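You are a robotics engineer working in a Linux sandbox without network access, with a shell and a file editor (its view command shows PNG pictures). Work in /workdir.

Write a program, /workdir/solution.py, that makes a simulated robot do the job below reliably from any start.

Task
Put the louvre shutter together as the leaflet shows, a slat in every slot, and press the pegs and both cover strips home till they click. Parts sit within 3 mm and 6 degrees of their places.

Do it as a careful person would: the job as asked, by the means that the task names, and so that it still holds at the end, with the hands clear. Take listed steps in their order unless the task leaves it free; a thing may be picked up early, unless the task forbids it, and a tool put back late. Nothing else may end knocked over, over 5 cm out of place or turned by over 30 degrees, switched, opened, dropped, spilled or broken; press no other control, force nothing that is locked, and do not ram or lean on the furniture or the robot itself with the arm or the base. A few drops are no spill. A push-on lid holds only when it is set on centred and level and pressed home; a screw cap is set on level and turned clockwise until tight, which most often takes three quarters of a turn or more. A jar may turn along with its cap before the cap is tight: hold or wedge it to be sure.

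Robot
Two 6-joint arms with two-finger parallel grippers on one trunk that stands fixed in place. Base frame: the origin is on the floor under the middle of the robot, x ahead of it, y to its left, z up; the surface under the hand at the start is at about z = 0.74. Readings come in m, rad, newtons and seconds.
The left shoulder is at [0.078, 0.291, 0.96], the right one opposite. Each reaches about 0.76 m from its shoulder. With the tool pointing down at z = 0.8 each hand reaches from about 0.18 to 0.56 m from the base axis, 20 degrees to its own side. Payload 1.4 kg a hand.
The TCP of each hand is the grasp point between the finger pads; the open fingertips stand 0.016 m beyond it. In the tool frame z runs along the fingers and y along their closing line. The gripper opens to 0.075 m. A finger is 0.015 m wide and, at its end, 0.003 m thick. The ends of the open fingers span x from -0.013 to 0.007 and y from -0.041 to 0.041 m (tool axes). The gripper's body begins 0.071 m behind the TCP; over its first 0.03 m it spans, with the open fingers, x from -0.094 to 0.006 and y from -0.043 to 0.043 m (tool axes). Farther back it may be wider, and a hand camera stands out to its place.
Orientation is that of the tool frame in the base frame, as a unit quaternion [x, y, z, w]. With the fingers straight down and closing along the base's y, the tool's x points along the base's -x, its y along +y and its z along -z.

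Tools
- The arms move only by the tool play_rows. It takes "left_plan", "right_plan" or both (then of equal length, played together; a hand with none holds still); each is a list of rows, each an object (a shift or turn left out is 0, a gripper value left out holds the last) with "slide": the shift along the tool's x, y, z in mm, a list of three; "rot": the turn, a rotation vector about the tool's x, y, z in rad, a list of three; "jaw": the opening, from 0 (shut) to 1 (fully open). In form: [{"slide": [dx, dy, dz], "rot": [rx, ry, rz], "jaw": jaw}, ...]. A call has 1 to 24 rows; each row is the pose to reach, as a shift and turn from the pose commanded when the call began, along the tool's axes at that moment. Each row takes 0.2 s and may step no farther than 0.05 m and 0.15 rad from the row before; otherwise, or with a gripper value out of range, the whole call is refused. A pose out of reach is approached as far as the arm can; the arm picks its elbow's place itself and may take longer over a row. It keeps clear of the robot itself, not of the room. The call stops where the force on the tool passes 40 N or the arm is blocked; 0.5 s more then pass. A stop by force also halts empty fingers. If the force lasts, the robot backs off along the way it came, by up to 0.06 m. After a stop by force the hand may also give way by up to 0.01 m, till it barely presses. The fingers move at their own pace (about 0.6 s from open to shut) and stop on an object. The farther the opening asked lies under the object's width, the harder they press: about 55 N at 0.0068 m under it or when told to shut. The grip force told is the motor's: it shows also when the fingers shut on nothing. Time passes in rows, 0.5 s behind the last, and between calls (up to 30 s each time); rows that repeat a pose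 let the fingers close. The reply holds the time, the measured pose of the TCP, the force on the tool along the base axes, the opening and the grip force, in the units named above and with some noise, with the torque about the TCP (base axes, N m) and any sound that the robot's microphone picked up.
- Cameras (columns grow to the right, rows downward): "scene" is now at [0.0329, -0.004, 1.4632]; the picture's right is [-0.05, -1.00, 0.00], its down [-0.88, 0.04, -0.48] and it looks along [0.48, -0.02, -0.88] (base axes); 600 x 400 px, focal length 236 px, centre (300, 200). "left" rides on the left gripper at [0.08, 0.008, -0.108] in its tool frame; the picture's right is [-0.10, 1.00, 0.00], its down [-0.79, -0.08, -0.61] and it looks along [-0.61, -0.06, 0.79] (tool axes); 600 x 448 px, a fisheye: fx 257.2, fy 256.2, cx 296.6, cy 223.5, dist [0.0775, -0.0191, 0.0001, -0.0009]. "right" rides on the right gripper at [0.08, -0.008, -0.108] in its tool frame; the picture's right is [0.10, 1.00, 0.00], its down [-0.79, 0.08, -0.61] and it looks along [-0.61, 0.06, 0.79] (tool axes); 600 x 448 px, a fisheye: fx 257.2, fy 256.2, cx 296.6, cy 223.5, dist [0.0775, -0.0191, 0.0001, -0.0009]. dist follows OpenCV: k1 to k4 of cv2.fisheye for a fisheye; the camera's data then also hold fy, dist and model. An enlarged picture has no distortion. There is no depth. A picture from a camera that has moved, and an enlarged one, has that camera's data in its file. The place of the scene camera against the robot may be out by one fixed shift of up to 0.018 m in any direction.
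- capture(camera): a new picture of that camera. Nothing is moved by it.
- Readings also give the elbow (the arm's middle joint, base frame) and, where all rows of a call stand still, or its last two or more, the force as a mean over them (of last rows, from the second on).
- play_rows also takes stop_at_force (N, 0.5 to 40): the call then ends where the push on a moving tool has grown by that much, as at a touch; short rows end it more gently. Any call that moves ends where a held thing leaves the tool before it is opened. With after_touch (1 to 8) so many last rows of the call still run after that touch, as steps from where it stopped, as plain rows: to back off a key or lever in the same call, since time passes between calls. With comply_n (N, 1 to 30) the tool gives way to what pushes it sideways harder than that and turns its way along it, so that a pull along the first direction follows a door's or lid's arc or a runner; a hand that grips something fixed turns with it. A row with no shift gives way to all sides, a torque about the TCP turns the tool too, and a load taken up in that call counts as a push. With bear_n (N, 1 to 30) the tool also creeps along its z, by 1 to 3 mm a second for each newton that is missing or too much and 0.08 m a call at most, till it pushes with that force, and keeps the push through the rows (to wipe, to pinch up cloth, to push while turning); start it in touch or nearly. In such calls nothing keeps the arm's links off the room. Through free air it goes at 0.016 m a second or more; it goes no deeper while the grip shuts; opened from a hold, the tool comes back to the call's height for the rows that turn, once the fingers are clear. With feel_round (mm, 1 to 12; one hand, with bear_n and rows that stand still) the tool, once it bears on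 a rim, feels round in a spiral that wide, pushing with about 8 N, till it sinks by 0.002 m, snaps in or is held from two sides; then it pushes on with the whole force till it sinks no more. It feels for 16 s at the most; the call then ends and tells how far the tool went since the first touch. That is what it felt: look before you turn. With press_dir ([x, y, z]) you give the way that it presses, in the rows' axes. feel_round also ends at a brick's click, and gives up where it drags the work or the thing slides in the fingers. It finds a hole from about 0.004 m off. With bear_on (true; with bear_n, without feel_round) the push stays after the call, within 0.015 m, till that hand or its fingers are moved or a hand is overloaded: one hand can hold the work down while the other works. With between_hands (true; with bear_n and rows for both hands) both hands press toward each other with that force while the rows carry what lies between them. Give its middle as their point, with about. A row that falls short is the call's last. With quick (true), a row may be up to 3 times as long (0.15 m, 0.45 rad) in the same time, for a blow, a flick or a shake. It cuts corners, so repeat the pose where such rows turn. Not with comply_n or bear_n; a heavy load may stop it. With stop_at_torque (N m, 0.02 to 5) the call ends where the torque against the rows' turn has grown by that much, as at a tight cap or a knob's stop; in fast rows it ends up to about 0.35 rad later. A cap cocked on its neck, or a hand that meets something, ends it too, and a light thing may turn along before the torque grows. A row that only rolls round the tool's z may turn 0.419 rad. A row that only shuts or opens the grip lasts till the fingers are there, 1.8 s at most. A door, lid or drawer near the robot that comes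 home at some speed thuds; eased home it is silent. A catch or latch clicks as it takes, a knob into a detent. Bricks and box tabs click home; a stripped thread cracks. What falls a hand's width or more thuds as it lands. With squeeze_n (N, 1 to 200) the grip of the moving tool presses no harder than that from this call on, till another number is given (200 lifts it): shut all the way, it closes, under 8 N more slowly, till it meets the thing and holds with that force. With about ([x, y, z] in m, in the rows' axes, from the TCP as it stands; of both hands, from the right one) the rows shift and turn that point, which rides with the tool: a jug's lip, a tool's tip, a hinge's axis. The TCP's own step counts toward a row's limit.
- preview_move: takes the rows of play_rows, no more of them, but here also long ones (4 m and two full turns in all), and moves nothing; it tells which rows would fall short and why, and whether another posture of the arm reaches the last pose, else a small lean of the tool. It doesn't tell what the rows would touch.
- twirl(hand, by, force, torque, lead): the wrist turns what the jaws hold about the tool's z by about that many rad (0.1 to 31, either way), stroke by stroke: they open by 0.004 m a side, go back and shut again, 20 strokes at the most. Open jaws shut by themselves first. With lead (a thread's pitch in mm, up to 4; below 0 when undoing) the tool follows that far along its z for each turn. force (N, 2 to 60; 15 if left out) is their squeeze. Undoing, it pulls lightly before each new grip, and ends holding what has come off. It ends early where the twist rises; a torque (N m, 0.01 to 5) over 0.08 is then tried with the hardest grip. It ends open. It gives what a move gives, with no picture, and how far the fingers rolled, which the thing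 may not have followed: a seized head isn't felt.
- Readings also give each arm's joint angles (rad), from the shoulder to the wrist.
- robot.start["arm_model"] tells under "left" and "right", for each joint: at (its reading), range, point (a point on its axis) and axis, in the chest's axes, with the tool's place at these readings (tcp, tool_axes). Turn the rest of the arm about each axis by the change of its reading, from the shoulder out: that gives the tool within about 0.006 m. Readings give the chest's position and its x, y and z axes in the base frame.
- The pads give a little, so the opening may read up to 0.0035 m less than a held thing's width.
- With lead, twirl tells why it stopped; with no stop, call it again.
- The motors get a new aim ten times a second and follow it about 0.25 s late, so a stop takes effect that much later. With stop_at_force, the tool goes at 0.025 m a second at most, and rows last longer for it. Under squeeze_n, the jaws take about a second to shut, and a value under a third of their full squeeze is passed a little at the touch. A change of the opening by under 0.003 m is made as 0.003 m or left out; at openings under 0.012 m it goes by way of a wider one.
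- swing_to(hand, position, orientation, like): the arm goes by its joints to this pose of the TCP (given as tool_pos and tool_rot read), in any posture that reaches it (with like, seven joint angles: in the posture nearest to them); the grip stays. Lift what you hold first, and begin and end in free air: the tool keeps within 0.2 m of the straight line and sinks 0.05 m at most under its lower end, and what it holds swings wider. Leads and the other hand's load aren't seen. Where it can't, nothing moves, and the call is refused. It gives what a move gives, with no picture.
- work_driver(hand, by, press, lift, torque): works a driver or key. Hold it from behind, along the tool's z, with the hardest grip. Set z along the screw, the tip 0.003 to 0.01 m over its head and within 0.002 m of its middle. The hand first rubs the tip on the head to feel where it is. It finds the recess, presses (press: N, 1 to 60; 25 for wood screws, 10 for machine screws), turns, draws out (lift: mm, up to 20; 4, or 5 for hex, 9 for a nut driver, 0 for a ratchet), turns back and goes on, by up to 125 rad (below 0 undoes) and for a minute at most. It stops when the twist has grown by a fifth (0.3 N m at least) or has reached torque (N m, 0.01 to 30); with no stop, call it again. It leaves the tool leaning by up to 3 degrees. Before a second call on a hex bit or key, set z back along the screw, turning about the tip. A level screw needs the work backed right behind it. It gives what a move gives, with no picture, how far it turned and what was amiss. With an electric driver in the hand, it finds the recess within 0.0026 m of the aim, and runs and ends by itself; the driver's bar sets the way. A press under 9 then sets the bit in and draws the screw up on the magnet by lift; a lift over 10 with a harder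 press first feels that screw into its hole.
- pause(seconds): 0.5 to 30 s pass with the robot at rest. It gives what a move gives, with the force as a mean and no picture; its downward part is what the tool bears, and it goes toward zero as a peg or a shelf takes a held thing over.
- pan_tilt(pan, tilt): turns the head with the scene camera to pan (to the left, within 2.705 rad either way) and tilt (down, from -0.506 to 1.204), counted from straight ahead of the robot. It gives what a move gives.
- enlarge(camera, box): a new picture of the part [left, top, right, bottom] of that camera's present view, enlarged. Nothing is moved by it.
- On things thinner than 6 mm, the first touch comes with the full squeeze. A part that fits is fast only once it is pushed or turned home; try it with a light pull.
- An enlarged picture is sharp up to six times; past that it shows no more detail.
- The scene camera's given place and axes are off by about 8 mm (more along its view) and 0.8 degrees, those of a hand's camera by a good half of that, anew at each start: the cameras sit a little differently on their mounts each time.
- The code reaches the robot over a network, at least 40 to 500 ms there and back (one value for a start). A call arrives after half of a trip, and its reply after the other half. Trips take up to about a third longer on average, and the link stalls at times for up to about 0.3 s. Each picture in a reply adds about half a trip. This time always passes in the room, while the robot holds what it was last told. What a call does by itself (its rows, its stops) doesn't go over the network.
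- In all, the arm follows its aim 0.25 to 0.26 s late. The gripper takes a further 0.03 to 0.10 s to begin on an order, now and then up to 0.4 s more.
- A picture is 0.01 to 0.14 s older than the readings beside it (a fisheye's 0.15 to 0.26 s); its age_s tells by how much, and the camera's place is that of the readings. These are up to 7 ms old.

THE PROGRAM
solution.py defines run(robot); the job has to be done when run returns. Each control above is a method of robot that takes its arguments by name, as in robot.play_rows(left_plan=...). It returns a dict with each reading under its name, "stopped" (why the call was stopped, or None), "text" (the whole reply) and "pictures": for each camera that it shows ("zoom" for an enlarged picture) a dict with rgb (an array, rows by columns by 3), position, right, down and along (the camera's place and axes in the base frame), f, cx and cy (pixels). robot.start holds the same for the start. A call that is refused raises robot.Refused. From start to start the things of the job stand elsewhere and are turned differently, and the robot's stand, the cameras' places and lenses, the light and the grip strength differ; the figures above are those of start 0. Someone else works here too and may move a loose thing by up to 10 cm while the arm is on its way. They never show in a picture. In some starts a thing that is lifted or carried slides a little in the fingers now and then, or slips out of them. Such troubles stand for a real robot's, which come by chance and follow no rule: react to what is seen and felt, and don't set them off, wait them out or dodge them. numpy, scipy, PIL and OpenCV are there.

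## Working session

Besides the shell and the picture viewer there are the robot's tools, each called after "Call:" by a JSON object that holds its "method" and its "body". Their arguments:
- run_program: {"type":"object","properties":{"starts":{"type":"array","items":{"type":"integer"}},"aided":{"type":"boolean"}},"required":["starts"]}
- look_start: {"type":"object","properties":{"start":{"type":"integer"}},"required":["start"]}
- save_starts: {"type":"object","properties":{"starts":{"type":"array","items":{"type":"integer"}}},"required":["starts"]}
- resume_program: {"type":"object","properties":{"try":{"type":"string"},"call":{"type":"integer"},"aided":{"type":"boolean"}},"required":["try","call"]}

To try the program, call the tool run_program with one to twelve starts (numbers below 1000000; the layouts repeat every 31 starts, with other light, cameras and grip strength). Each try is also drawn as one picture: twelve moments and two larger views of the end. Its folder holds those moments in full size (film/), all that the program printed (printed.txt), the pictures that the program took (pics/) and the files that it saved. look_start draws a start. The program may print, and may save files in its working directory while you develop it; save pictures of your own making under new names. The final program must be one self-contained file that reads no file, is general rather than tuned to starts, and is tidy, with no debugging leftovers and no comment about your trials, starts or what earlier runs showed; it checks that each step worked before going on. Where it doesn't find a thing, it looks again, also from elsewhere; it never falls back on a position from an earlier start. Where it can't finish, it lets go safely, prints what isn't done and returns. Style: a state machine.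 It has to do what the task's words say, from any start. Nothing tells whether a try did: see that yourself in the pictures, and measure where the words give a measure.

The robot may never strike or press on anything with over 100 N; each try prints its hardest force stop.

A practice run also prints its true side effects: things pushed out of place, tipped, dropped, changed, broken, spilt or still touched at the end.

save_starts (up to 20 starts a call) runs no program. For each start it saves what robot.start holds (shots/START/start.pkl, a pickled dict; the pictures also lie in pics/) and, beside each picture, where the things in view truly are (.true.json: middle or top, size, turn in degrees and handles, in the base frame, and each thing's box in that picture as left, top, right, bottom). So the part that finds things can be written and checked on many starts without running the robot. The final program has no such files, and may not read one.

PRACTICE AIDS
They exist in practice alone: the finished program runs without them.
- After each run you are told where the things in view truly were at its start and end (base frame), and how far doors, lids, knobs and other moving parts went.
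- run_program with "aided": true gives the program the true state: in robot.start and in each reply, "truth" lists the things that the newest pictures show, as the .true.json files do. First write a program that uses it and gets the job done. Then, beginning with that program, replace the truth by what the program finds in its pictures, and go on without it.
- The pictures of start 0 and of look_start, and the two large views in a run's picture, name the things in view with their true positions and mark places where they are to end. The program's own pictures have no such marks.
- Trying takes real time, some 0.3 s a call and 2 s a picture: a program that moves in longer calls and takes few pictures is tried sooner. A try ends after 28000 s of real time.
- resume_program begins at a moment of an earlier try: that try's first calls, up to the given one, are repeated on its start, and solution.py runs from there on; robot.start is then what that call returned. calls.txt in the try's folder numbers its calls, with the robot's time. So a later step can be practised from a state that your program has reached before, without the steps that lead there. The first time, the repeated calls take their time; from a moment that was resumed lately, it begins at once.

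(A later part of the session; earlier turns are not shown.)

```bash
cd /workdir; cat src/i_work.py
```

```text
# ---------------------------------------------------------------- the hands' skills

HOVER = 0.07
PRESS = (10, 16, 21, 25, 29)
STUCK = {'peg': 11 * MM, 'slat': 30 * MM, 'strip': 4.5 * MM}  # standing out farther, a part has missed its way
SUNK = -4.5 * MM  # fingers that go deeper than this have not met the part
SLID, SWUNG = np.array([2.5, 0, 1, 0, 25, 0]) * MM, np.array([4, 0, 3, 0, 150, 0]) * MM


class Worker:
    """Takes, carries and presses parts, looking with the hand's camera before each fine move."""

    def __init__(self, cell, planner):
        self.cell, self.kit, self.planner = cell, cell.kit, planner

    def travel(self, hand, goal, jaw=None):
        hand.go(self.planner.route(hand, goal), jaw=jaw, hold=2)

    def hover(self, hand, T, jaw=None):
        self.travel(hand, raised(hand.arm.joints_for(T), HOVER), jaw)

    def park(self, hand):
        if np.abs(hand.arm.q - hand.rest).max() > 0.1:
            self.travel(hand, hand.rest)

    def withdraw(self, hand):
        """Takes a hand out of close quarters by the way it came."""
        way_out, hand.way_out = hand.way_out, None
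        if way_out:
            hand.relax()
            hand.line(*way_out, free=False, hold=2)

    def look(self, hand, parts, around=None):
        """Tells for each part whether the hand's camera sees it where it is believed to be."""
        view = self.cell.hand_view(hand, around)
        SEEN.clear()  #dbg
        seen = self.cell.see_all(view, parts)
        print(NCALL[0], hand.name[0], 'look', *SEEN)  #dbg
        return seen

    def confirm(self, hand, part):
        """Makes sure that a part is where it is believed to be; if that is unclear, its neighbours vouch for it."""
        seen = self.look(hand, self.neighbours(part))
        if seen[part] is False or True not in seen.values():
            if True in seen.values() or len(seen) == 1:
                self.kit.lose(part)
            raise Setback(f'the {part.name} is not where it was expected')

    def check_frame(self, seen):
        verdicts = [verdict for part, verdict in seen.items() if part.seat and part.bulky]
        if verdicts.count(True) <= verdicts.count(False):
            raise Setback('the frame is not where it was')

    def check_grip(self, hand):
        if not hand.holds():
            raise Setback(f'the {hand.held.name} is not in the fingers')

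    def find_held(self, hand, view, landmarks=()):
        """Looks at a part that may have slid in the fingers; if that does not explain the picture, it has swung."""
        part = hand.held
        self.check_grip(hand)
        SEEN.clear()  #dbg
        if part.name != 'peg' or self.cell.fit(view, part).score < 0.85:
            hand.doubt_grip(SLID)
        fit = self.cell.fit(view, part)
        if fit.score < 0.75:
            self.cell.fit_wider(view, fit, lambda: hand.doubt_grip(SWUNG))
        seen = self.cell.see_all(view, [part, *landmarks])
        print(NCALL[0], hand.name[0], 'look held' if view.camera is hand.camera else 'look SCENE', *SEEN)  #dbg
        return seen

    def calibrate(self, hand):
        """Finds the errors of an arm and its camera from a first look at the bars."""
        self.cell.find_fingers(hand)
        bars = [bar for bar in self.kit.bars if bar.known()]
        for y in (0.1, 0.2, 0.0):
            self.travel(hand, hand.arm.joints_for(tool_down(0, (0.42, y * hand.side, 0.88))))
            view = self.cell.hand_view(hand)
            fits = sorted((self.cell.fit(view, bar) for bar in bars), key=lambda fit: -fit.score * fit.count ** 0.5)
            SEEN.clear()  #dbg
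            seen = [self.cell.see(view, fit.body, 0.6) for fit in fits if fit.count > 30]
            print(NCALL[0], 'calibrate', *SEEN)  #dbg
            hand.calibrated = seen.count(True) > 1
            if hand.calibrated:
                return
        raise Setback(f'the {hand.name} camera does not find the bars')

    def neighbours(self, part):
        """The part and those next to it, to steady the belief before the part itself is looked at."""
        if part.seat:
            return [bar for bar in self.landmarks(part.seat) if bar is not part] + [part]
        mates = [p for p in self.kit.carried_by(part.parent) if part.parent and p is not part]
        mates.sort(key=lambda p: norm((p.world() - part.world())[:3, 3]))
        return [part.parent] * (part.parent is self.kit.holder) + [part] + mates[:2]

    def landmarks(self, seat):
        """What shows where a seat is."""
        return sorted((part for part in self.kit.bars if part.seat), key=lambda part: part is not seat.host)

    @staticmethod
    def surroundings(part, margin):
        """Points round a peg, for an enlarged picture; larger parts need none."""
        if part.name == 'peg':
            return apply(part.world(), block(part.shape.half + margin * np.array([1, 1, 0.3])))
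        return None

    def grasp(self, move):
        hand, part, grasp = move.hand, move.part, move.grasp

        def goal(out):
            return part.world() @ grasp.taken @ shift(z=-out)

        clear = (31 if part.bulky else 17) * MM
        self.hover(hand, goal(clear), grasp.opening)
        self.confirm(hand, part)
        for _ in range(3):
            hand.line(goal(clear + 7 * MM), goal(clear), hold=2)
            if self.look(hand, [part], self.surroundings(part, 22 * MM))[part] is False:
                self.confirm(hand, part)
            hand.way_out = [goal(clear)]
            hand.line(goal(clear - 2 * MM), goal(0), pace=6 * MM, force=-1.2 * EZ * part.astray, free=False)
            miss = twist(goal(0), hand.tool())
            say(hand, 'at grasp', mm(miss))  #dbg
            if norm(miss[:3]) < 5 * MM:
                break
            part.doubt(on_plane(2 * MM, 0.01))
        else:
            raise Setback(f'the fingers do not get round the {part.name}')
        hand.grip(SHUT)
        part.origin = part.parent, part.T @ grasp.turn
        part.put(hand.arm, inv(grasp.held @ from_twist(miss * (1, 0, 1, 0, 1, 0))), np.zeros(6))
        hand.held, hand.way_out = part, None
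        hand.doubt_grip(np.array([1.2, 0.3, 0.8 + 10 * abs(grasp.roll), 8, 15, 5]) * MM * (1 + part.astray))

    def fetch(self, move):
        hand, part = move.hand, move.part
        self.grasp(move)
        if not part.seat:
            hand.line(shift(z=26 * MM) @ hand.tool(), pace=7 * MM)
        self.check_grip(hand)
        if part.name == 'strip':
            self.look(hand, [part])

    def release(self, hand, parent, T, sigma):
        """Lets the held part go, believing it at a pose, and draws the fingers back."""
        part, opening = hand.held, hand.span() + (7 if hand.held.name == 'slat' else 12) * MM
        hand.relax()
        part.place(parent, T, sigma)
        hand.held = hand.way_out = None
        hand.grip(opening)
        hand.line(hand.tool() @ shift(z=-(36 if part.bulky else 20) * MM), free=False, hold=2)

    def lay(self, hand, target):
        """Lays the held part down on the bench."""
        part = hand.held

        def goal(up):
            return shift(z=up) @ target @ inv(part.T)

        self.hover(hand, goal(20 * MM))
        self.find_held(hand, self.cell.hand_view(hand))
        hand.line(goal(15 * MM), goal(6 * MM))
        hand.line(goal(0), pace=4 * MM, force=-(1.5 + part.weight) * EZ, free=False)
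        say(hand, 'laid', mm(twist(goal(0), hand.tool())))  #dbg
        moved = part.world() @ inv(target)
        T = flat(*part.world()[:2, 3], target[2, 3], yaw_of(moved)) @ pose(target[:3, :3])
        self.release(hand, None, T, np.zeros(6))
        part.shoved(SHOVED)
        self.confirm(hand, part)

    def set_down(self, hand):
        """Lowers the held part where the hand is, till it meets something, and lets it go."""
        part = hand.held
        height = apply(part.world(), block(part.shape.half))[:, 2].min() - TABLE
        hand.drive(hand.straight([shift(z=-height) @ hand.tool()], 10 * MM), stop_at_force=8)
        self.release(hand, None, part.world(), SHOVED)
        self.kit.lose(part)

    def draw(self, move):
        """Slides the rack along by one of its slats."""
        hand, slat, rack = move.hand, move.part, self.kit.rack
        way, lift = (move.target - slat.world())[:3, 3], shift(z=3 * MM)
        self.grasp(move)
        start = hand.tool()
        try:
            self.check_grip(hand)
            hand.line(lift @ start, shift(*way) @ lift @ start, pace=8 * MM, force=1.5 * unit(way), free=False, hold=2)
        finally:
            moved = unit(way) * (unit(way) @ (hand.tool() - start)[:3, 3])
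            say(hand, 'drawn', mm(way), mm((hand.tool() - start)[:3, 3]))  #dbg
            self.kit.drawn -= moved[0]
            rack.place(None, shift(*moved) @ rack.world(), SHOVED)
            self.release(hand, rack, rack.world() @ slat.origin[1], Kit.IN_RACK)
        if True not in self.look(hand, self.neighbours(slat)).values():
            raise Setback('the slat rack is not where it was drawn')

    def square(self, move):
        """Slides a stile along by one of its pegs, pushing ever harder till it lies level with the other."""
        hand, seat, first = move.hand, move.seat, self.kit.stiles[0]
        self.grasp(move)
        self.check_grip(hand)
        start, way = hand.tool(), first.world()[:3, 0] * self.kit.racking() * (1 if seat.host is first else -1)
        for force in np.arange(0, 5, 0.3):
            if (hand.tool() - start)[:3, 3] @ unit(way) < norm(way) - 0.5 * MM:
                hand.push(shift(*way) @ start, force * unit(way))
                say(hand, 'squaring', round(force, 1), mm(way), mm((hand.tool() - start)[:3, 3]))  #dbg
        self.release(hand, seat.host, self.kit.seat_pose(seat) @ seat.turn, Kit.IN_HOLDER)
        self.kit.shove(1.5)
        self.look(hand, self.landmarks(seat))

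    def rake(self, move):
        """Draws a bar nearer with the back of a finger that lies on its far edge."""
        hand, bar = move.hand, move.part
        way = (move.target - bar.world())[:3, 3]

        def goal(up):
            return shift(z=up) @ bar.world() @ move.grasp.taken

        self.hover(hand, goal(20 * MM), SHUT)
        self.confirm(hand, bar)
        hand.line(goal(22 * MM), goal(12 * MM))
        hand.way_out = [goal(25 * MM)]
        hand.line(goal(0), pace=4 * MM, force=-2.5 * EZ, free=False)
        say(hand, 'on the edge', mm((hand.tool() - goal(0))[:3, 3]))  #dbg
        hand.line(shift(*way) @ goal(0), pace=6 * MM, force=(1 + bar.weight) * unit(way) - 2.5 * EZ, free=False)
        say(hand, 'raked', mm(way), mm((hand.tool() - goal(0))[:3, 3]))  #dbg
        moved = unit(way) * (unit(way) @ (hand.tool() - goal(0))[:3, 3])
        bar.place(None, shift(*moved) @ bar.world(), on_plane(8 * MM, 0.08))
        hand.way_out = [shift(z=25 * MM) @ hand.tool()]
        self.withdraw(hand)
        self.confirm(hand, bar)

    def touch(self, hand, part, local, landmarks):
        """Sets the shut fingers on a part."""
        def goal(out):
            return part.world() @ local @ shift(z=-out)

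        self.hover(hand, goal(12 * MM), SHUT)
        self.check_frame(self.look(hand, landmarks))
        hand.line(goal(14 * MM), goal(6 * MM))
        hand.way_out = [goal(22 * MM)]
        hand.line(goal(4 * MM), goal(-3 * MM), pace=4 * MM, free=False)

    def brace(self, hand, seat, bulks):
        """Holds the first stile down with a hand's fingertips, if the other arm leaves room for it."""
        cost, local = self.planner.bracing(hand, seat, self.kit.layout(self.cell.other(hand).held), bulks)
        print('brace', round(cost, 1), mm(local[:3, 3]))  #dbg
        if np.isfinite(cost):
            self.touch(hand, seat.host, local, self.landmarks(seat))
            hand.push(hand.tool(), -22 * EZ)
            say(hand, 'braced', mm(twist(seat.host.world() @ local, hand.tool())))  #dbg
            seat.host.doubt(on_plane(1.5 * MM, 0.008))
        return bool(np.isfinite(cost))

    def tamp(self, move, forces):
        """Presses on a part with the fingertips, ever harder till it snaps or is home.

        Tells how far it stands out, by the light pushes, as the fingertips give under hard ones.
        Where they slip off a slat, the picture has to tell.
        """
        hand, seat, part, local, snaps = move.hand, move.seat, move.part, move.grasp.taken, self.cell.snaps
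        self.touch(hand, part, local, self.landmarks(seat) + [part])
        home, way = self.kit.seat_pose(seat) @ seat.turn @ local, seat.direction()
        proud = np.inf

        def miss():
            return apply(hand.tool(), FINGERTIP * EZ) - apply(home, FINGERTIP * EZ)

        for force in forces:
            hand.push(shift(*(3 * MM + miss() @ way) * way) @ home, force * way)
            say(hand, 'tamped', force, mm(-miss() @ way), mm(twist(home, hand.tool())))  #dbg
            proud = min(proud, -miss() @ way) if force < 26 else proud
            if (self.cell.snaps > snaps or norm(np.cross(miss(), way)) > 9 * MM
                    or (force > 15 and proud > STUCK[seat.name]) or (seat.name == 'slat' and proud < MM)):
                break
        seat.snaps += self.cell.snaps - snaps
        self.withdraw(hand)
        self.kit.settle(seat, 0 if seat.snaps else proud)
        self.kit.shove(0.6)
        seen = self.look(hand, self.landmarks(seat) + [part])[part]
        print('   to go', mm(self.kit.to_go(seat, part)))  #dbg
        return self.kit.to_go(seat, part) if proud < SUNK and seen and seat.name == 'slat' else proud


Knack = collections.namedtuple('Knack', 'bite light firm short rock')
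KNACKS = {'rail': Knack(6 * MM, 4, 6, 0.0, (0, 0.025, 0.012)),
          'stile': Knack(6 * MM, 5, 7, 0.0, (0.025, 0, 0.004)),
          'peg': Knack(8 * MM, 0, 4, 4 * MM, (0, 0, 0)),
          'slat': Knack(10 * MM, 0, 3, 0.7 * MM, (0, 0, 0)),
          'strip': Knack(5.5 * MM, 4, 5, 3 * MM, (0.02, 0, 0.008))}


class Fitting:
    """Brings the part that a hand holds into a seat.

    Its knack tells how deep it is once it has surely entered, the pushes (N) for entering and for
    going on, how far short of home the fingers may leave it, and how to rock it when it sticks.
    `bias` is how far aside the part is meant to go, and `drift` how far aside the arm is seen to trail.
    """
    PROBES = np.array([0, 0, 0, 1.8, -1.8, 3.5, -3.5]) * MM

    def __init__(self, worker, move):
        self.worker, self.kit, self.cell = worker, worker.kit, worker.cell
        self.hand, self.seat, self.part = move.hand, move.seat, move.part
        self.knack, self.eyes = KNACKS[self.part.name], [self.hand]
        self.bias, self.drift = np.zeros((2, 3))
        self.level = self.part in self.kit.bars
        self.bearing = (1 + self.part.weight) * self.level
        ends = self.part.grasps.turns
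        off = inv(self.kit.seat_pose(self.seat)) @ (self.part.world() if self.part.seat else move.target)
        self.seat.turn = ends[(ends * off).sum((1, 2)).argmax()]

    def run(self):
        if self.part.seat:
            self.brace()
            self.send_home()
            return self.let_go()
        self.arrive()
        self.brace()
        for attempt, probe in enumerate(self.PROBES):
            self.line_up(probe, low=(3.5 if attempt % 2 else 2.3) * MM)
            if self.enter() and self.send_home():
                return self.let_go()
            self.back_off(second_opinion=attempt > 0)
        raise Setback(f'the {self.part.name} does not enter its seat')

    def goal(self, out, rock=0):
        """The tool's pose with the part that far out; a slight lean is let be, as mending it stirs up friction."""
        part, seat = self.part, self.seat
        T = shift(*self.bias - self.drift) @ self.kit.seat_pose(seat, bool(part.seat)) @ seat.outside(out) @ seat.turn
        most = np.array([0.012, 0.01, min(0.25 * MM / part.shape.half[0], 0.012)]) * (0.4 if part.seat else 1)
        lean, foot = np.clip(twist(T, part.world())[3:], -most, most), shift(z=-part.shape.half[2])
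        return T @ foot @ turn(*lean + rock * np.array(self.knack.rock)) @ inv(foot) @ inv(part.T)

    def to_go(self):
        return self.kit.to_go(self.seat, self.part)

    def across(self, vector):
        way = self.seat.direction()
        return (vector - way * (vector @ way)) * (1, 1, not self.level)

    def miss(self):
        """How far the part is beside the line along which it is meant to go."""
        return self.across((self.hand.tool() - self.goal(0))[:3, 3] - self.drift)

    def aim_off(self, share):
        self.drift = np.clip(self.drift + share * self.miss(), -4 * MM, 4 * MM)

    def landmarks(self):
        return [bar for bar in self.worker.landmarks(self.seat) if bar is not self.part]

    def look(self):
        for eye in self.eyes:
            self.worker.look(eye, [self.part] + self.landmarks(), self.worker.surroundings(self.part, 35 * MM))

    def viewpoint(self, T):
        """The tool pose nearest to T, across the stiles, where the held part's near end shows before the bench."""
        hand, part, across = self.hand, self.part, self.seat.host.world()[:3, 1]
        box = block(part.shape.half)
        end = apply(part.T, box[box[:, 0] * part.T[0, 0] > 0])
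        wood = [(p.shape, U) for p, U in self.kit.layout(part).items() if {'slat'} != {p.name, part.name} <= PALE]
        for aside in sorted(np.arange(-60, 61, 5) * MM, key=abs):
            U = shift(*aside * across) @ T
            eye = apply(U, hand.mount[:3, 3])
            rays = unit(apply(U, end) - eye)
            if (leeway(hand.arm.rough_joints(U)) > 0.1
                    and all(np.isinf(first_hit(eye, rays, shape, W, 6 * MM)).all() for shape, W in wood)):
                return U
        return T

    def arrive(self, second_opinion=False):
        """Looks at the part and its seat from a little above it, on request with the scene camera as well."""
        hand, seat, worker = self.hand, self.seat, self.worker
        q = raised(hand.arm.joints_for(shift(z=25 * MM * self.level) @ self.goal(seat.depth + 8 * MM)), HOVER)
        if self.part.name in ('slat', 'strip'):
            q = hand.arm.joints_for(self.viewpoint(hand.arm.pose_at(q)))
        worker.travel(hand, q)
        worker.check_frame(worker.find_held(hand, self.cell.hand_view(hand), self.landmarks()))
        if second_opinion:
            view = self.cell.scene_view(apply(self.part.world(), block(self.part.shape.half + 30 * MM)))
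            worker.find_held(hand, view, self.landmarks())

    def brace(self):
        hand, other = self.hand, self.cell.other(self.hand)
        if self.level:
            bulks = [hand.bulk(T) for T in (None, self.goal(self.seat.depth), self.goal(0))]
            self.eyes += [other] * self.worker.brace(other, self.seat, bulks)
            if not self.part.seat:
                hand.line(shift(z=8 * MM) @ self.goal(self.seat.depth + 11 * MM))

    def line_up(self, probe, low):
        """Brings the part before the mouth; a slat comes in a little low, where its slot's floor guides it."""
        hand, slat = self.hand, self.part.name == 'slat'
        ready = self.seat.depth + (6 * MM + low if slat else 4 * MM)
        self.bias = probe * unit(self.across(hand.tool()[:3, 0])) * (not self.level) - low * unit(self.across(EZ)) * slat
        for _ in range(4):
            hand.line(self.goal(ready + 7 * MM), self.goal(ready), pace=7 * MM, free=not self.level, hold=2)
            self.aim_off(0.4)
            self.look()
            say(hand, 'ready', mm(np.r_[self.miss() @ hand.tool()[:3, :3], self.drift @ hand.tool()[:3, :3]]))  #dbg
            if norm(self.miss()) < (1.8 if slat else 1.3) * MM:
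                break
        hand.way_out = [self.goal(ready), shift(z=25 * MM) @ self.goal(ready)]

    def slide(self, until, most, stuck=False):
        """Slides the part on; where it sticks, rocks it and pushes harder, up to a limit.

        Bars slide on the bench, which brings them to the height of their mates.
        """
        hand, way = self.hand, self.seat.direction()
        stiffness, force, stride = 1 / (hand.give(way) ** 2 @ STIFFNESS), 0.3 * self.bearing, 15 * MM
        for _ in range(14):
            before = self.to_go()
            if before < until + MM:
                return True
            aim, rocked = max(before - stride, until - MM), stuck or not any(self.knack.rock)
            rocks = (1, -1, 1, -1, 0) if stuck and any(self.knack.rock) else (0,)
            hand.line(self.goal(before - MM), *(self.goal(aim, rock) for rock in rocks),
                      force=force * way - self.bearing * EZ, pace=4 * MM, free=False)
            after = self.to_go()
            say(hand, 'slide', round(force, 1), len(rocks), mm(after), mm(twist(self.goal(after), hand.tool())))  #dbg
            stuck = before - after < max(0.4 * (before - aim), 0.7 * MM)
            if stuck and rocked and force >= most:
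                break
            force = np.clip(force + max(0.6 * stiffness * (after - aim), 1.2 * stuck), 0, most)
            stride = MM if stuck else np.clip(2 * (before - after), 3 * MM, 15 * MM if force < most or not most else 4 * MM)
        return self.to_go() < until + MM

    def enter(self):
        """Tells whether the part goes in; rocking may have walked the fingers down a strip that does not."""
        inside = self.seat.depth - self.knack.bite
        if not self.slide(max(inside - 2 * MM, 3 * MM), self.knack.light) or self.level:
            self.kit.shove()
            if self.part.name == 'strip':
                self.hand.doubt_grip(np.array([1.5, 0, 3, 0, 30, 0]) * MM)
            self.look()
        if self.to_go() < inside:
            self.seat.fill(self.part)
        return self.to_go() < inside

    def feel_top(self):
        """A peg that has missed its hole stands on the stile, which tells how far it reaches out of the fingers."""
        part, way, beyond = self.part, self.seat.direction(), self.seat.depth - self.to_go()
        H = np.r_[way, np.cross(part.world()[:3, 3], way)] @ (part.jacobian() - self.seat.host.jacobian())
        self.cell.belief.update(H[None] / (1.5 * MM), [-beyond / (1.5 * MM)])

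    def back_off(self, second_opinion):
        """A peg or strip that has missed stays where it came down, which tells how to aim the next time."""
        self.worker.check_grip(self.hand)
        if self.seat.name in ('peg', 'strip'):
            print('   miss', mm(self.miss()), mm(self.to_go()))  #dbg
            self.aim_off(0.5)
        if self.seat.name == 'peg' and not self.part.seat:
            self.feel_top()
        if self.part.seat:
            self.seat.vacate()
        self.hand.line(self.goal(self.seat.depth + 8 * MM), pace=6 * MM, free=False)
        self.kit.shove(0.5)
        if self.level or (self.part.name == 'peg' and not second_opinion):
            self.hand.doubt_grip(SLID / 2)
        else:
            self.arrive(second_opinion)

    def send_home(self):
        """Pushes the part as far as the fingers can take it; beside a rail they cannot follow a slat."""
        hand, seat, way, snaps = self.hand, self.seat, self.seat.direction(), self.cell.snaps
        short = max(self.knack.short, self.part.grasps.short, 21 * MM * (seat is self.kit.slat_seats[-1]))
        self.bias = self.bias / 4
        self.slide(short, self.knack.firm)
        if self.level:
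            self.square_up()
        for force in PRESS[:4] if seat.name == 'peg' and not self.part.astray else ():
            if self.cell.snaps == snaps and (force < 20 or self.to_go() < STUCK['peg']):
                hand.push(self.goal(max(self.to_go() - 3 * MM, 0)), force * way)
                say(hand, 'pressed', force, mm(self.to_go()), mm(twist(self.goal(0), hand.tool())))  #dbg
        seat.snaps += self.cell.snaps - snaps
        return seat.snaps or self.to_go() < {'slat': min(short + 10 * MM, 31 * MM), 'peg': 19.5 * MM}.get(seat.name, 1)

    def square_up(self):
        """The first stile gives way a little under the push, so the joint is looked at and mended."""
        for _ in range(4):
            self.hand.line(self.goal(self.to_go()), force=-self.bearing * EZ, pace=4 * MM, free=False, hold=2)
            self.kit.shove()
            self.look()
            say(self.hand, 'square', mm(self.to_go()), mm(self.kit.skew(self.seat, self.part)))  #dbg
            if self.to_go() < MM and self.kit.skew(self.seat, self.part) < 0.005:
                return
            self.slide(-0.5 * MM, self.knack.firm, stuck=True)

    def let_go(self):
        hand, seat, part, worker = self.hand, self.seat, self.part, self.worker
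        left = self.to_go()
        if len(self.eyes) > 1:
            hand.relax()
            worker.withdraw(self.eyes[1])
        worker.release(hand, seat.host, part.world(), SHOVED)
        self.kit.settle(seat, left)
        self.kit.shove(0.6)
        seen = [worker.look(eye, self.landmarks() + [part])[part] for eye in self.eyes]
        print('   seated', part.name, mm(left), mm(twist(seat.host.world() @ seat.local @ seat.turn, part.world())))  #dbg
        if False in seen and True not in seen and not seat.snaps:
            self.kit.lose(part)
            raise Setback(f'the {part.name} is not seen in its seat')
```

```bash
cd /workdir; ls runs | tail -15; ls runs/036_start19 | head -50; cut -c1-260 runs/036_start19/out.txt | sed -n 1,75p
```

```text
035_start3
035_start4
035_start9
036_start0
036_start1
036_start10
036_start11
036_start12
036_start17
036_start18
036_start19
036_start2
036_start4
036_start5
036_start6
calls.pkl
calls.txt
film
film.png
logs.pkl
out.txt
pics
printed.txt
solution.py
state_101.pkl
state_123.pkl
state_145.pkl
state_167.pkl
state_18.pkl
state_189.pkl
state_34.pkl
state_57.pkl
state_79.pkl
survey_119.pkl
survey_141.pkl
survey_163.pkl
survey_185.pkl
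survey_53.pkl
survey_75.pkl
survey_97.pkl
PLAN {5: 0.3, 11: 1.0}
4 SURVEY 132 s; missing [] stile:0.86/463/15.6 stile:0.91/463/0.8 stile:0.92/463/0.3 stile:0.94/431/13.9 stile:0.94/463/0.1 rail:0.90/260/2.7 rail:0.90/262/2.1 peg holder:0.96/188/2.9 slat:0.88/176/5.2 slat:0.89/176/0.6 slat:0.90/176/0.5 slat:0.87/176/0.6 slat
13 calibrate stile:0.94/386/23.2 stile:0.77/260/2.5 rail:0.73/202/0.7 rail:0.76/126/1.2
17 calibrate stile:0.89/412/30.3 rail:0.92/247/0.9 rail:0.88/193/1.5 stile:0.78/388/0.9
site [ 0.324 -0.06 ] 91 0.024 7.4 30.9
site [ 0.388 -0.108] 111 0.04 7.5 33.4
site [ 0.356 -0.076] 101 0.025 7.6 31.2
site [ 0.388 -0.156] 111 0.04 7.6 34.0
site [ 0.404 -0.124] 131 0.028 8.2 36.0
SITE [31]
=== 18 t=57.1 wall=236 seat 0 right stile lay 1.4 roll 0.0 taken [0. 0. 8.] lean [0. 0.]
20 r look stile:0.95/254/5.0
22 r look stile:0.97/216/0.4
23 r at grasp [ 0.7 -0.2 -0.4  1.9  1.6 -1.7] F [-0.1 -0.5 -0.4] w 48.0
route [-0.044 -0.056 -0.036 -0.057 -0.086]
28 r look held stile:0.75/148/1.2
30 r laid [-0.   1.4 -0.3 -6.4 -0.6 -1.7] F [-1.4 -0.9  3.2] w 35.7
34 r look stile:0.78/230/1.7
   inspect stile 0.0 0.0 0 0 0
=== 34 t=98.6 wall=301 seat 1 left rail insert 3.3 roll 0.0 taken [-20.   0.   8.] lean [-0.48  0.  ]
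37 l look rail:0.86/178/3.7
39 l look rail:0.88/176/1.3
40 l at grasp [-0.2  1.5 -0.6 -1.7 -2.8  0.9] F [-1.8  0.6  0.7] w 48.0
44 l look held rail:0.82/139/1.0 stile:0.00/0/0.0
Setback: the frame is not where it was
46 l look held rail:0.86/139/0.1
48 l laid [ 1.2 -0.2 -1.3  5.9  7.2  0.5] F [-0.7 -0.2  2.6] w 35.4
52 l look rail:0.91/184/1.3
53 SURVEY 6 s; missing [] wider0.96>0.96 stile:0.96/451/2.2 stile:0.92/463/0.1 rail:0.89/260/1.4 rail:0.90/262/0.1 peg holder:0.72/188/0.3 slat:0.86/176/0.1 slat:0.90/176/0.3 slat:0.91/176/0.1 slat:0.89/176/0.1 slat:0.87/173/0.1 slat:0.89/173/0.1 slat:0.86/173
=== 57 t=136.3 wall=367 seat 1 left rail insert 3.3 roll 0.0 taken [20.  0.  8.] lean [0.48 0.  ]
59 l look rail:0.88/179/0.7
61 l look rail:0.91/176/0.4
62 l at grasp [1.  1.3 0.3 3.4 0.9 0.7] F [-1.3  0.8  0.3] w 48.4
66 l look held rail:0.85/138/0.9 stile:0.00/0/0.0
Setback: the frame is not where it was
68 l look held rail:0.88/140/0.1
70 l laid [ 1.3  0.3 -0.7  2.7  5.6 -1.5] F [-0.4 -0.2  3.3] w 35.4
74 l look rail:0.91/184/2.3
75 SURVEY 7 s; missing [] wider0.96>0.96 stile:0.96/451/0.1 stile:0.93/463/0.0 rail:0.90/260/0.9 rail:0.92/262/0.0 peg holder:0.72/188/0.1 slat:0.85/176/0.1 slat:0.90/176/0.1 slat:0.91/176/0.1 slat:0.89/176/0.1 slat:0.87/173/0.1 slat:0.89/173/0.1 slat:0.86/173
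=== 79 t=171.7 wall=428 seat 1 left rail insert 3.4 roll 0.0 taken [20.  0.  8.] lean [0.48 0.  ]
81 l look rail:0.88/175/0.3
83 l look rail:0.90/176/0.5
84 l at grasp [ 1.3  0.7  0.1  3.1  0.2 -0.4] F [-1.2  0.5  0.6] w 48.4
88 l look held rail:0.84/141/1.3 stile:0.00/0/0.0
Setback: the frame is not where it was
90 l look held rail:0.87/144/0.1
92 l laid [ 1.2 -0.8 -0.6  3.3  7.5 -2.8] F [-0.3  0.6  2.6] w 35.4
96 l look rail:0.91/184/1.0
97 SURVEY 10 s; missing [] wider0.96>0.96 stile:0.96/451/0.1 stile:0.93/463/0.0 rail:0.90/260/0.9 rail:0.91/262/0.1 peg holder:0.71/188/0.0 slat:0.91/176/0.2 slat:0.89/176/0.2 slat:0.90/176/0.1 slat:0.90/176/0.2 slat:0.86/173/0.2 slat:0.88/173/0.1 slat:0.86/17
=== 101 t=207.0 wall=495 seat 1 left rail insert 3.4 roll 0.0 taken [20.  0.  8.] lean [0.48 0.  ]
103 l look rail:0.88/181/0.7
105 l look rail:0.91/176/0.4
106 l at grasp [ 0.5  1.1 -0.2 -2.9  0.1 -1. ] F [-1.9  1.4 -0.2] w 48.4
110 l look held rail:0.85/140/0.7 stile:0.00/0/0.0
Setback: the frame is not where it was
112 l look held rail:0.88/139/0.3
114 l laid [ 2.3 -0.2 -1.3  0.4  8.4 -5. ] F [-1.   1.9  3. ] w 35.4
118 l look rail:0.91/184/1.3
119 SURVEY 6 s; missing [] wider0.96>0.96 stile:0.96/451/0.1 stile:0.92/463/0.0 rail:0.91/260/0.9 rail:0.90/262/0.0 peg holder:0.71/188/0.1 slat:0.90/176/0.2 slat:0.89/176/0.2 slat:0.90/176/0.1 slat:0.90/176/0.1 slat:0.88/173/0.2 slat:0.89/173/0.1 slat:0.85/17
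=== 123 t=243.3 wall=556 seat 1 left rail insert 3.4 roll 0.0 taken [20.  0.  8.] lean [0.48 0.  ]
125 l look rail:0.88/187/0.5
127 l look rail:0.91/176/0.1
128 l at grasp [2.  0.6 0.4 3.7 3.  0.1] F [-1.8  1.1  0.9] w 48.4
132 l look held rail:0.83/143/1.4 stile:0.00/0/0.0
Setback: the frame is not where it was
134 l look held rail:0.86/144/0.1
136 l laid [ 1.6 -1.  -0.5  5.3  5.1  0.1] F [-0.9  0.3  2.8] w 35.4
140 l look rail:0.94/184/1.0
141 SURVEY 7 s; missing [] wider0.96>0.96 stile:0.96/451/0.0 stile:0.93/463/0.0 rail:0.91/260/0.7 rail:0.91/262/0.1 peg holder:0.72/188/0.1 slat:0.92/176/0.1 slat:0.91/176/0.2 slat:0.89/176/0.1 slat:0.89/176/0.1 slat:0.89/173/0.1 slat:0.89/173/0.1 slat:0.86/17
=== 145 t=278.4 wall=621 seat 1 left rail insert 3.4 roll 0.0 taken [20.  0.  8.] lean [0.48 0.  ]
147 l look rail:0.86/172/0.6
149 l look rail:0.88/176/0.1
150 l at grasp [1.2 0.5 0.5 6.  0.1 1.5] F [-1.5  0.7 -0.1] w 48.4
154 l look held rail:0.88/138/1.7 stile:0.00/0/0.0
Setback: the frame is not where it was
```

```bash
cd /workdir; cat src/f_cell.py
```

```text
# ---------------------------------------------------------------- the robot and what it sees

PALE = {'stile', 'rail', 'slat', 'strip'}
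FRAME_BOX = shift(y=-STILE_Y - 15 * MM), np.array([160, 118, 16]) * MM
ANYHOW = np.array([3, 3, 6, 120, 120, 80]) * MM  # the doubt about something that does not lie flat
Guess = collections.namedtuple('Guess', 'parent T sigma')


class Part(Body):
    """A part of the kit or a stand; `seat` is its place in the shutter once it has been put there.

    A small part is `astray` when it was found off its stand, and is then taken with other grasps.
    """

    def __init__(self, belief, name, shape, *ways):
        super().__init__(belief, np.eye(4), np.zeros(6), None, shape, name)
        self.ways, self.found, self.astray, self.seat, self.origin = ways, False, False, None, None
        self.weight, self.bulky = 8 * shape.half.prod() * 5000, shape.half.min() > 10 * MM

    @property
    def grasps(self):
        return self.ways[self.astray]

    def known(self):
        return self.found and self.bearer().found

    def bearer(self):
        """The part on the bench or in a hand that this one rides on, or else itself."""
        return self.parent.bearer() if isinstance(self.parent, Part) else self

    def place(self, parent, T, sigma):
        """Sets its pose in the room, and lets it ride on a parent from now on."""
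        self.put(parent, T if parent is None else inv(parent.world()) @ T, sigma)

    def shoved(self, sigma):
        """Allows for its having moved along and about the room's axes."""
        self.doubt(sigma, pose(self.world()[:3, :3].T))

    def suppose(self, guess):
        self.place(guess.parent, guess.T, np.zeros(6))
        self.shoved(guess.sigma)

    def stray(self):
        """Notes that it merely rests where it is believed to be."""
        self.suppose(Guess(None, self.world(), ANYHOW / 3))
        self.astray = True


class Seat:
    """A place in the shutter: a pose on a host stile, the way in, and how far the part goes along it."""

    def __init__(self, name, host, local, way, depth, mouths=()):
        self.name, self.host, self.local, self.way, self.depth = name, host, local, np.array(way), depth * MM
        self.mouths, self.part, self.turn = np.array(mouths), None, np.eye(4)
        self.done, self.snaps, self.presses, self.mends = False, 0, 0, 0

    def fill(self, part):
        self.part, part.seat = part, self

    def vacate(self):
        self.part.seat = self.part = None
        self.turn, self.done, self.snaps, self.presses, self.mends = np.eye(4), False, 0, 0, 0

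    def direction(self):
        return self.host.world()[:3, :3] @ self.way

    def outside(self, distance):
        """The shift, in the seat's own axes, of a part that still has that far to go."""
        return shift(*-distance * self.way @ self.local[:3, :3])


class Kit:
    """The parts, the stands that they come in, and the seats in the order of the leaflet.

    `drawn` tells how far the slat rack has been drawn toward the robot.
    """
    IN_HOLDER, IN_RACK, ON_TRESTLE = np.array([(0.4, 0.4, 0.3, 15, 15, 0), (1.5, 0.5, 0.2, 20, 2, 8),
                                               (1.5, 1.5, 1, 2, 2, 10)]) * MM
    PLAY = {'rail': np.array([0.4, 0.5, 0, 0, 0, 7]) * MM, 'stile': np.array([0, 1, 0, 0, 0, 6]) * MM}

    def __init__(self, belief):
        def bar(name, shape, places, symmetric=False):
            return Part(belief, name, shape, bar_grasps(shape, places, symmetric))

        def small(count, name, shape, grasps):
            ways = grasps(shape), grasps(shape, astray=True)
            return [Part(belief, name, shape, *ways) for _ in range(count)]

        self.stiles = [bar('stile', stile_shape(side), (0, -30, 30, -60, 60, -90, 90, -120, 120)) for side in (1, -1)]
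        self.rails = [bar('rail', rail_shape(), (0, -20, 20, -40, 40), symmetric=True) for _ in range(2)]
        self.pegs = small(4, 'peg', peg_shape(), peg_grasps)
        self.slats = small(9, 'slat', slat_shape(), slat_grasps)
        self.strips = small(2, 'strip', strip_shape(), strip_grasps)
        self.holder = bar('peg holder', stand_shape((68, 20, 11), solid=True), (0,))
        self.rack = Part(belief, 'slat rack', stand_shape((52, 160, 12)))
        self.trestle = Part(belief, 'strip rack', stand_shape((56, 46, 8)))
        self.stocks = {'peg': self.stock(self.holder, self.pegs, (32, 0, 0), 14.5, self.IN_HOLDER),
                       'slat': self.stock(self.rack, self.slats, (0, 33, 0), 16, self.IN_RACK),
                       'strip': self.stock(self.trestle, self.strips, (0, 57, 0), 13, self.ON_TRESTLE)}
        self.bars, self.drawn = self.stiles + self.rails, 0.0
        self.pieces = self.bars + self.pegs + self.slats + self.strips
        self.parts = self.pieces + [self.holder, self.rack, self.trestle]
        first, second = self.stiles
        self.frame = Body(belief, np.eye(4), np.zeros(6), first, Shape(np.zeros(3)))
        across, slant = turn(z=np.pi / 2), turn(y=SLOT_SLANT)
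        self.seats = [Seat('stile', first, np.eye(4), -EZ, 0)]
        ends = (RAIL_X, -RAIL_X)
        self.seats += [Seat('rail', first, shift(x, -STILE_Y) @ across, EY, 26, [(x, 0, 0)]) for x in ends]
        self.seats += [Seat('stile', first, shift(y=-2 * STILE_Y), EY, 26, [(x, -2 * STILE_Y, 0) for x in ends])]
        self.seats += [Seat('peg', stile, shift(x, side * (PEG_Y - STILE_Y), 8 * MM), -EZ, 28.5)
                       for x in ends for stile, side in ((first, 1), (second, -1))]
        self.seats += [Seat('slat', first, shift(x, -STILE_Y, 16 * MM) @ slant @ shift(z=-19.33 * MM) @ across,
                            -slant[:3, 2], 38) for x in SLOT_X]
        self.seats += [Seat('strip', stile, shift(0, side * (PIN_Y - STILE_Y), 21 * MM), -EZ, 10)
                       for stile, side in ((first, 1), (second, -1))]
        self.frame_seats, self.peg_seats, self.slat_seats = self.seats[:4], self.seats[4:8], self.seats[8:17]

    @staticmethod
    def stock(stand, parts, pitch, height, sigma):
        """Sets parts in a row on their stand, with pitch and height in mm; gives the stand and the places."""
        for k, part in enumerate(parts):
            place = np.array(pitch) * (k - (len(parts) - 1) / 2) + height * EZ
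            part.put(stand, shift(*place * MM), sigma)
            part.found = True
        return stand, [part.T for part in parts]

    def missing(self):
        return [part for part in self.pieces if not part.known()]

    def carried_by(self, parent):
        return [part for part in self.parts if part.parent is parent]

    def lose(self, part):
        """Notes that a part has to be searched for; the frame's bars are only ever lost together."""
        if part.seat and part not in self.bars:
            part.seat.vacate()
        if not part.seat:
            part.place(None, part.world(), on_plane(4 * MM, 0.03))
            part.found = False

    def recover(self, part, seat):
        """Notes that a small part has turned up: in a seat that was free, on its stand, or astray."""
        part.found, part.astray = True, part.parent is None
        if part.parent is seat.host and self.to_go(seat, part) < seat.depth - 5 * MM:
            seat.fill(part)
            self.settle(seat, self.to_go(seat, part))
        elif part.parent is seat.host:
            part.stray()

    def settle(self, seat, proud):
        """Believes a part in its seat, about that far out."""
        if seat.part.astray:
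            seat.part.astray, seat.turn = False, np.eye(4)
        sigma = np.abs(seat.outside(2 * MM + max(proud, 0) / 2)[:3, 3]) + 0.6 * MM
        T = self.seat_pose(seat) @ seat.outside(max(proud, 0)) @ seat.turn
        seat.part.place(seat.host, T, np.r_[sigma, 0.005, 0.005, 0.012])

    def shove(self, share=1.0):
        """Allows for a push having moved the frame, set it askew, or opened joints that have no pegs yet."""
        first, second = self.stiles
        first.doubt(share * SHOVED)
        riders = [part for part in self.carried_by(first) if part.name not in ('peg', 'strip')]
        for part in riders:
            if part.name in self.PLAY and not all(seat.snaps for seat in self.peg_seats):
                part.doubt(share * self.PLAY[part.name])
        if second in riders:
            moves = {part: (PEG_Y, 0, 0, 0, 0, 1) for part in riders} | {second: (2 * PEG_Y, 0, 0, 0, 0, 0)}
            first.belief.loosen({part: 0.012 * share * np.array(move) for part, move in moves.items()})

    def racking(self):
        """How far the second stile is shifted along the first."""
        return twist(self.stiles[0].world(), self.stiles[1].world())[0]

    def planned(self, seat):
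        """A seat's pose on the first stile, in a true frame."""
        return seat.local if seat.host is self.stiles[0] else self.seats[3].local @ seat.local

    def seat_pose(self, seat, square=True):
        """Where a part belongs, given the frame as it truly lies; the second stile may follow askew rails."""
        T = seat.host.world() @ seat.local
        if seat is self.frame_seats[3] and not square:
            tips = [apply(inv(T) @ rail.world(), [(s * 86 * MM, 0, 0) for s in (-1, 1)]) for rail in self.rails]
            return T @ shift(np.mean([ends[ends[:, 1].argmin(), 0] for ends in tips]))
        if seat in self.slat_seats:
            other = self.stiles[1].world() @ shift(y=2 * STILE_Y) @ seat.local
            return pose(rot((0, 0, self.racking() / (2 * STILE_Y))) @ T[:3, :3], (T + other)[:3, 3] / 2)
        return T

    def to_go(self, seat, part):
        """How far the hindmost end of a part still has to go into a seat."""
        span = {'stile': RAIL_X, 'slat': 60 * MM, 'strip': PIN_X}.get(part.name, 0)
        ends = apply(part.world(), [(s * span, 0, 0) for s in (-1, 1)])
        return ((self.seat_pose(seat)[:3, 3] - ends) @ seat.direction()).max()

    def skew(self, seat, part):
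        """How far a bar in a seat is turned on the bench from where it belongs."""
        return abs(twist(self.seat_pose(seat) @ seat.turn, part.world())[5])

    def suiting(self, seat):
        if seat.name == 'stile':
            return [self.stiles[seat is not self.seats[0]]]
        return [part for part in self.parts if part.name == seat.name]

    def layout(self, *without):
        return {part: part.world() for part in self.parts if part.known() and part not in without}


class Cell:
    """The link to the robot, with the belief about its arms, its cameras and the parts."""

    def __init__(self, robot):
        self.robot, self.belief, self.snaps, self.arms_apart = robot, Belief(), 0, 38 * MM
        self.left, self.right = self.hands = [Hand(self, name) for name in SIDE]
        self.kit = Kit(self.belief)
        self.head = self.overview = None

    def other(self, hand):
        return self.left if hand is self.right else self.right

    def call(self, control, **arguments):
        reply = getattr(self.robot, control)(**arguments)
        self.snaps += len(re.findall('snap|click', str(reply.get('heard'))))
        if 'meet the other arm' in reply['text']:
            self.arms_apart = min(self.arms_apart + 12 * MM, 65 * MM)
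        return reply

    def picture(self, camera, box=None):
        if box is None:
            return self.robot.capture(camera=camera)['pictures'][camera]
        return self.robot.enlarge(camera=camera, box=[int(v) for v in box])['pictures']['zoom']

    def hand_view(self, hand, points=None):
        """The whole picture of a hand's camera, or one enlarged round some points."""
        box = None
        if points is not None:
            pixels = hand.view.project(points)
            span = np.clip(np.ptp(pixels, axis=0).max(), 120, 320)
            low = np.clip((pixels.min(0) + pixels.max(0) - span) / 2, 0, hand.view.size - span)
            box = np.r_[low, low + span]
        picture = self.picture(hand.name, box)
        q = inverse(hand.side, camera_pose(picture) @ inv(hand.mount))
        if np.abs(q - hand.motors).max() < 0.02:
            hand.sense(q)
        return View(picture, hand.camera)

    def scene_view(self, points=None):
        """The whole scene picture, or one enlarged round some points."""
        if points is None:
            picture = self.picture('scene')
            if self.head is None:
                mount = Body(self.belief, flat(*picture['position'], 0), np.array([0, 0, 12, 14, 14, 0]) * MM)
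                self.head = Body(self.belief, inv(mount.T) @ camera_pose(picture), np.zeros(6), mount)
            self.overview = View(picture, self.head)
            return self.overview
        pixels, size = self.overview.project(points), self.overview.size
        span = size * np.clip((np.ptp(pixels, axis=0) / size).max(), 1 / 6, 1)
        low = np.clip((pixels.min(0) + pixels.max(0) - span) / 2, 0, size - span)
        return View(self.picture('scene', np.r_[low, low + span]), self.head)

    def frame_view(self):
        return self.scene_view(apply(self.kit.stiles[0].world() @ FRAME_BOX[0], block(FRAME_BOX[1])))

    def outline(self, view, body):
        """A fit yet to be solved, which leaves out edges that are hidden or lie before wood of the same shade."""
        others = [(part.shape, T, -0.3 * MM, {'slat'} != {body.name, part.name} <= PALE)
                  for part, T in self.kit.layout(body).items()]
        for hand in self.hands:
            margin = 6 * MM if view.camera is not hand.camera else 0.2 * MM if body is hand.held else 0.7 * MM
            others += [(shape, T, margin, False) for shape, T in hand.solids()]
        return Fit(view, body, others)

    def fit(self, view, body):
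        return self.outline(view, body).solve()

    def fit_wider(self, view, fit, add_doubt, gain=0.15, least=0.7):
        """Tries a poor fit again with more doubt, which is kept only if it explains the picture far better."""
        cov = self.belief.cov.copy()
        add_doubt()
        wider = self.fit(view, fit.body)
        SEEN.append(f'wider{fit.score:.2f}>{wider.score:.2f}')  #dbg
        if wider.score > max(fit.score + gain, least) and wider.count > fit.count / 2:
            return wider
        self.belief.cov = cov
        return fit

    def see(self, view, body, least=None, widely=True):
        """Looks for a part near where it is believed to be; tells whether it is there, or None if that is unclear."""
        fit, least = self.fit(view, body), least or (0.45 if body.name == 'slat' else 0.55)
        if widely and fit.count >= 30 and fit.score < 0.6 and body.bearer().parent is None:
            fit = self.fit_wider(view, fit, lambda: body.bearer().shoved(SHOVED))
        SEEN.append(f'{body.name}:{fit.score:.2f}/{fit.count}/{norm(fit.offset[:3]) * 1e3:.1f}')  #dbg
        if fit.score >= least:
            fit.accept()
        return fit.score >= least or (None if fit.count < 30 or fit.score > 0.3 else False)

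    def find_frame(self, view):
        """Fits the frame's bars all at once, allowing for a hard shove; tells whether it has had one."""
        first, frame = self.kit.stiles[0], self.kit.frame
        frame.shape.edges = np.vstack([moved_edges(inv(first.world()) @ bar.world(), self.outline(view, bar).edges)
                                       for bar in self.kit.bars if bar.bearer() is first])
        fit = self.fit(view, frame)
        wider = self.fit_wider(view, fit, lambda: first.shoved(4 * SHOVED), 0.08, 0.55)
        if wider is not fit:
            print('   FRAME FOUND', mm(wider.offset), fit.score, wider.score)  #dbg
            wider.accept()
        return wider is not fit

    def see_all(self, view, parts):
        """Looks for some parts; if a bar of the frame is not seen, the whole frame may have moved."""
        seen = {part: self.see(view, part) for part in parts}
        if any(seen[part] is False and part.seat and part.bulky for part in parts) and self.find_frame(view):
            seen = {part: self.see(view, part) for part in parts}
        return seen

    def find_fingers(self, hand):
        """Finds how the hand's camera sits, from the outline of the open fingers."""
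        jaws = Body(self.belief, np.eye(4), np.zeros(6), hand.arm, open_jaws_shape())
        fit = Fit(self.hand_view(hand, apply(hand.tool(), 1.15 * jaws.shape.edges[:, 0])), jaws, []).solve()
        if fit.score > 0.4:
            fit.accept()
        return fit.score > 0.4
```

```bash
cd /workdir; cat dev/ov.py | head -40; ls runs/036_start19/pics | sed -n 1,30p | tr '\n' ' '; python3 dev/ov.py 036_start19:34:44
```

```text
"""ov.py run:n0:n[:name] ... -> crops round the fitted bodies, /tmp/a.png"""
import sys; sys.path.insert(0,'/workdir/dev')
from replay import *
import numpy as np,cv2
tiles=[]
for arg in sys.argv[1:]:
    run,n0,n1,*name=arg.split(':'); n0,n1=int(n0),int(n1); got=[]
    def patch(G,j):
        C=G['Cell']; old=C.see
        def see(self,view,body,least=None):
            if G['NCALL'][0]==n1:
                fit=self.fit(view,body)
                if len(fit.edges):
                    px,nn,J=fit.project(fit.offset); w,s=fit.measure(px,nn,3); got.append((view,body.name,px,(s>0)&(abs(w)<1),fit.score))
            return old(self,view,body,least)
        C.see=see
    replay(run,n0,n1,patch)
    sel=[g for g in got if not name or g[1]==name[0]][:1 if name else 99]; P=np.vstack([g[2] for g in sel]); c=(P.min(0)+P.max(0))/2; r=max(np.ptp(P,axis=0).max()/2+25,45); sc=300/r
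    M=np.array([[sc,0,300-sc*c[0]],[0,sc,300-sc*c[1]]]); im=cv2.warpAffine(np.uint8(got[0][0].rgb),M,(600,600),flags=cv2.INTER_CUBIC)
    for g in got:
        for u,ok in zip(g[2],g[3]): cv2.circle(im,tuple(np.round(M@np.r_[u,1]).astype(int).tolist()),1,(0,255,0) if ok else (255,0,0),-1)
    cv2.putText(im,arg+' '+' '.join(f'{g[4]:.2f}' for g in sel),(4,14),0,.5,(255,255,255)); tiles.append(im)
while len(tiles)%min(3,len(tiles)): tiles.append(tiles[0]*0)
k=min(3,len(tiles)); cv2.imwrite('/tmp/a.png',np.vstack([np.hstack(tiles[i:i+k]) for i in range(0,len(tiles),k)])[...,::-1])
000_left.json 000_left.png 000_right.json 000_right.png 000_scene.json 000_scene.png 006_scene.json 006_scene.png 007_zoom.json 007_zoom.png 008_zoom.json 008_zoom.png 009_zoom.json 009_zoom.png 011_zoom.json 011_zoom.png 012_zoom.json 012_zoom.png 014_zoom.json 014_zoom.png 017_left.json 017_left.png 020_zoom.json 020_zoom.png 023_right.json 023_right.png 028_right.json 028_right.png 030_right.json 030_right.png 
```

```bash
cd /workdir; ls runs/036_start19/pics | sed -n 30,60p | tr '\n' ' '; sed -n 40,50p runs/036_start19/calls.txt | cut -c1-150
```

```text
030_right.png 038_right.json 038_right.png 045_right.json 045_right.png 049_left.json 049_left.png 052_left.json 052_left.png 058_left.json 058_left.png 060_left.json 060_left.png 067_left.json 067_left.png 070_scene.json 070_scene.png 071_zoom.json 071_zoom.png 072_zoom.json 072_zoom.png 073_zoom.json 073_zoom.png 076_left.json 076_left.png 078_left.json 078_left.png 084_left.json 084_left.png 086_left.json 086_left.png 40 113.4 s play_rows
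41 114.8 s play_rows
42 116.6 s play_rows
43 119.7 s play_rows
44 119.8 s capture
45 123.3 s play_rows
46 123.5 s capture
47 125.5 s play_rows
48 127.2 s play_rows
49 128.4 s play_rows
50 129.8 s play_rows
```

```bash
cd /workdir; python3 -c "
import cv2,numpy as np
a=[cv2.imread('runs/036_start19/pics/'+n) for n in ('058_left.png','060_left.png')]
b=cv2.imread('runs/036_start19/pics/070_scene.png')
b=cv2.copyMakeBorder(b,0,48,0,0,0)
cv2.imwrite('/tmp/a.png',np.hstack([a[0],b]))"
```

```text
(no output)
```

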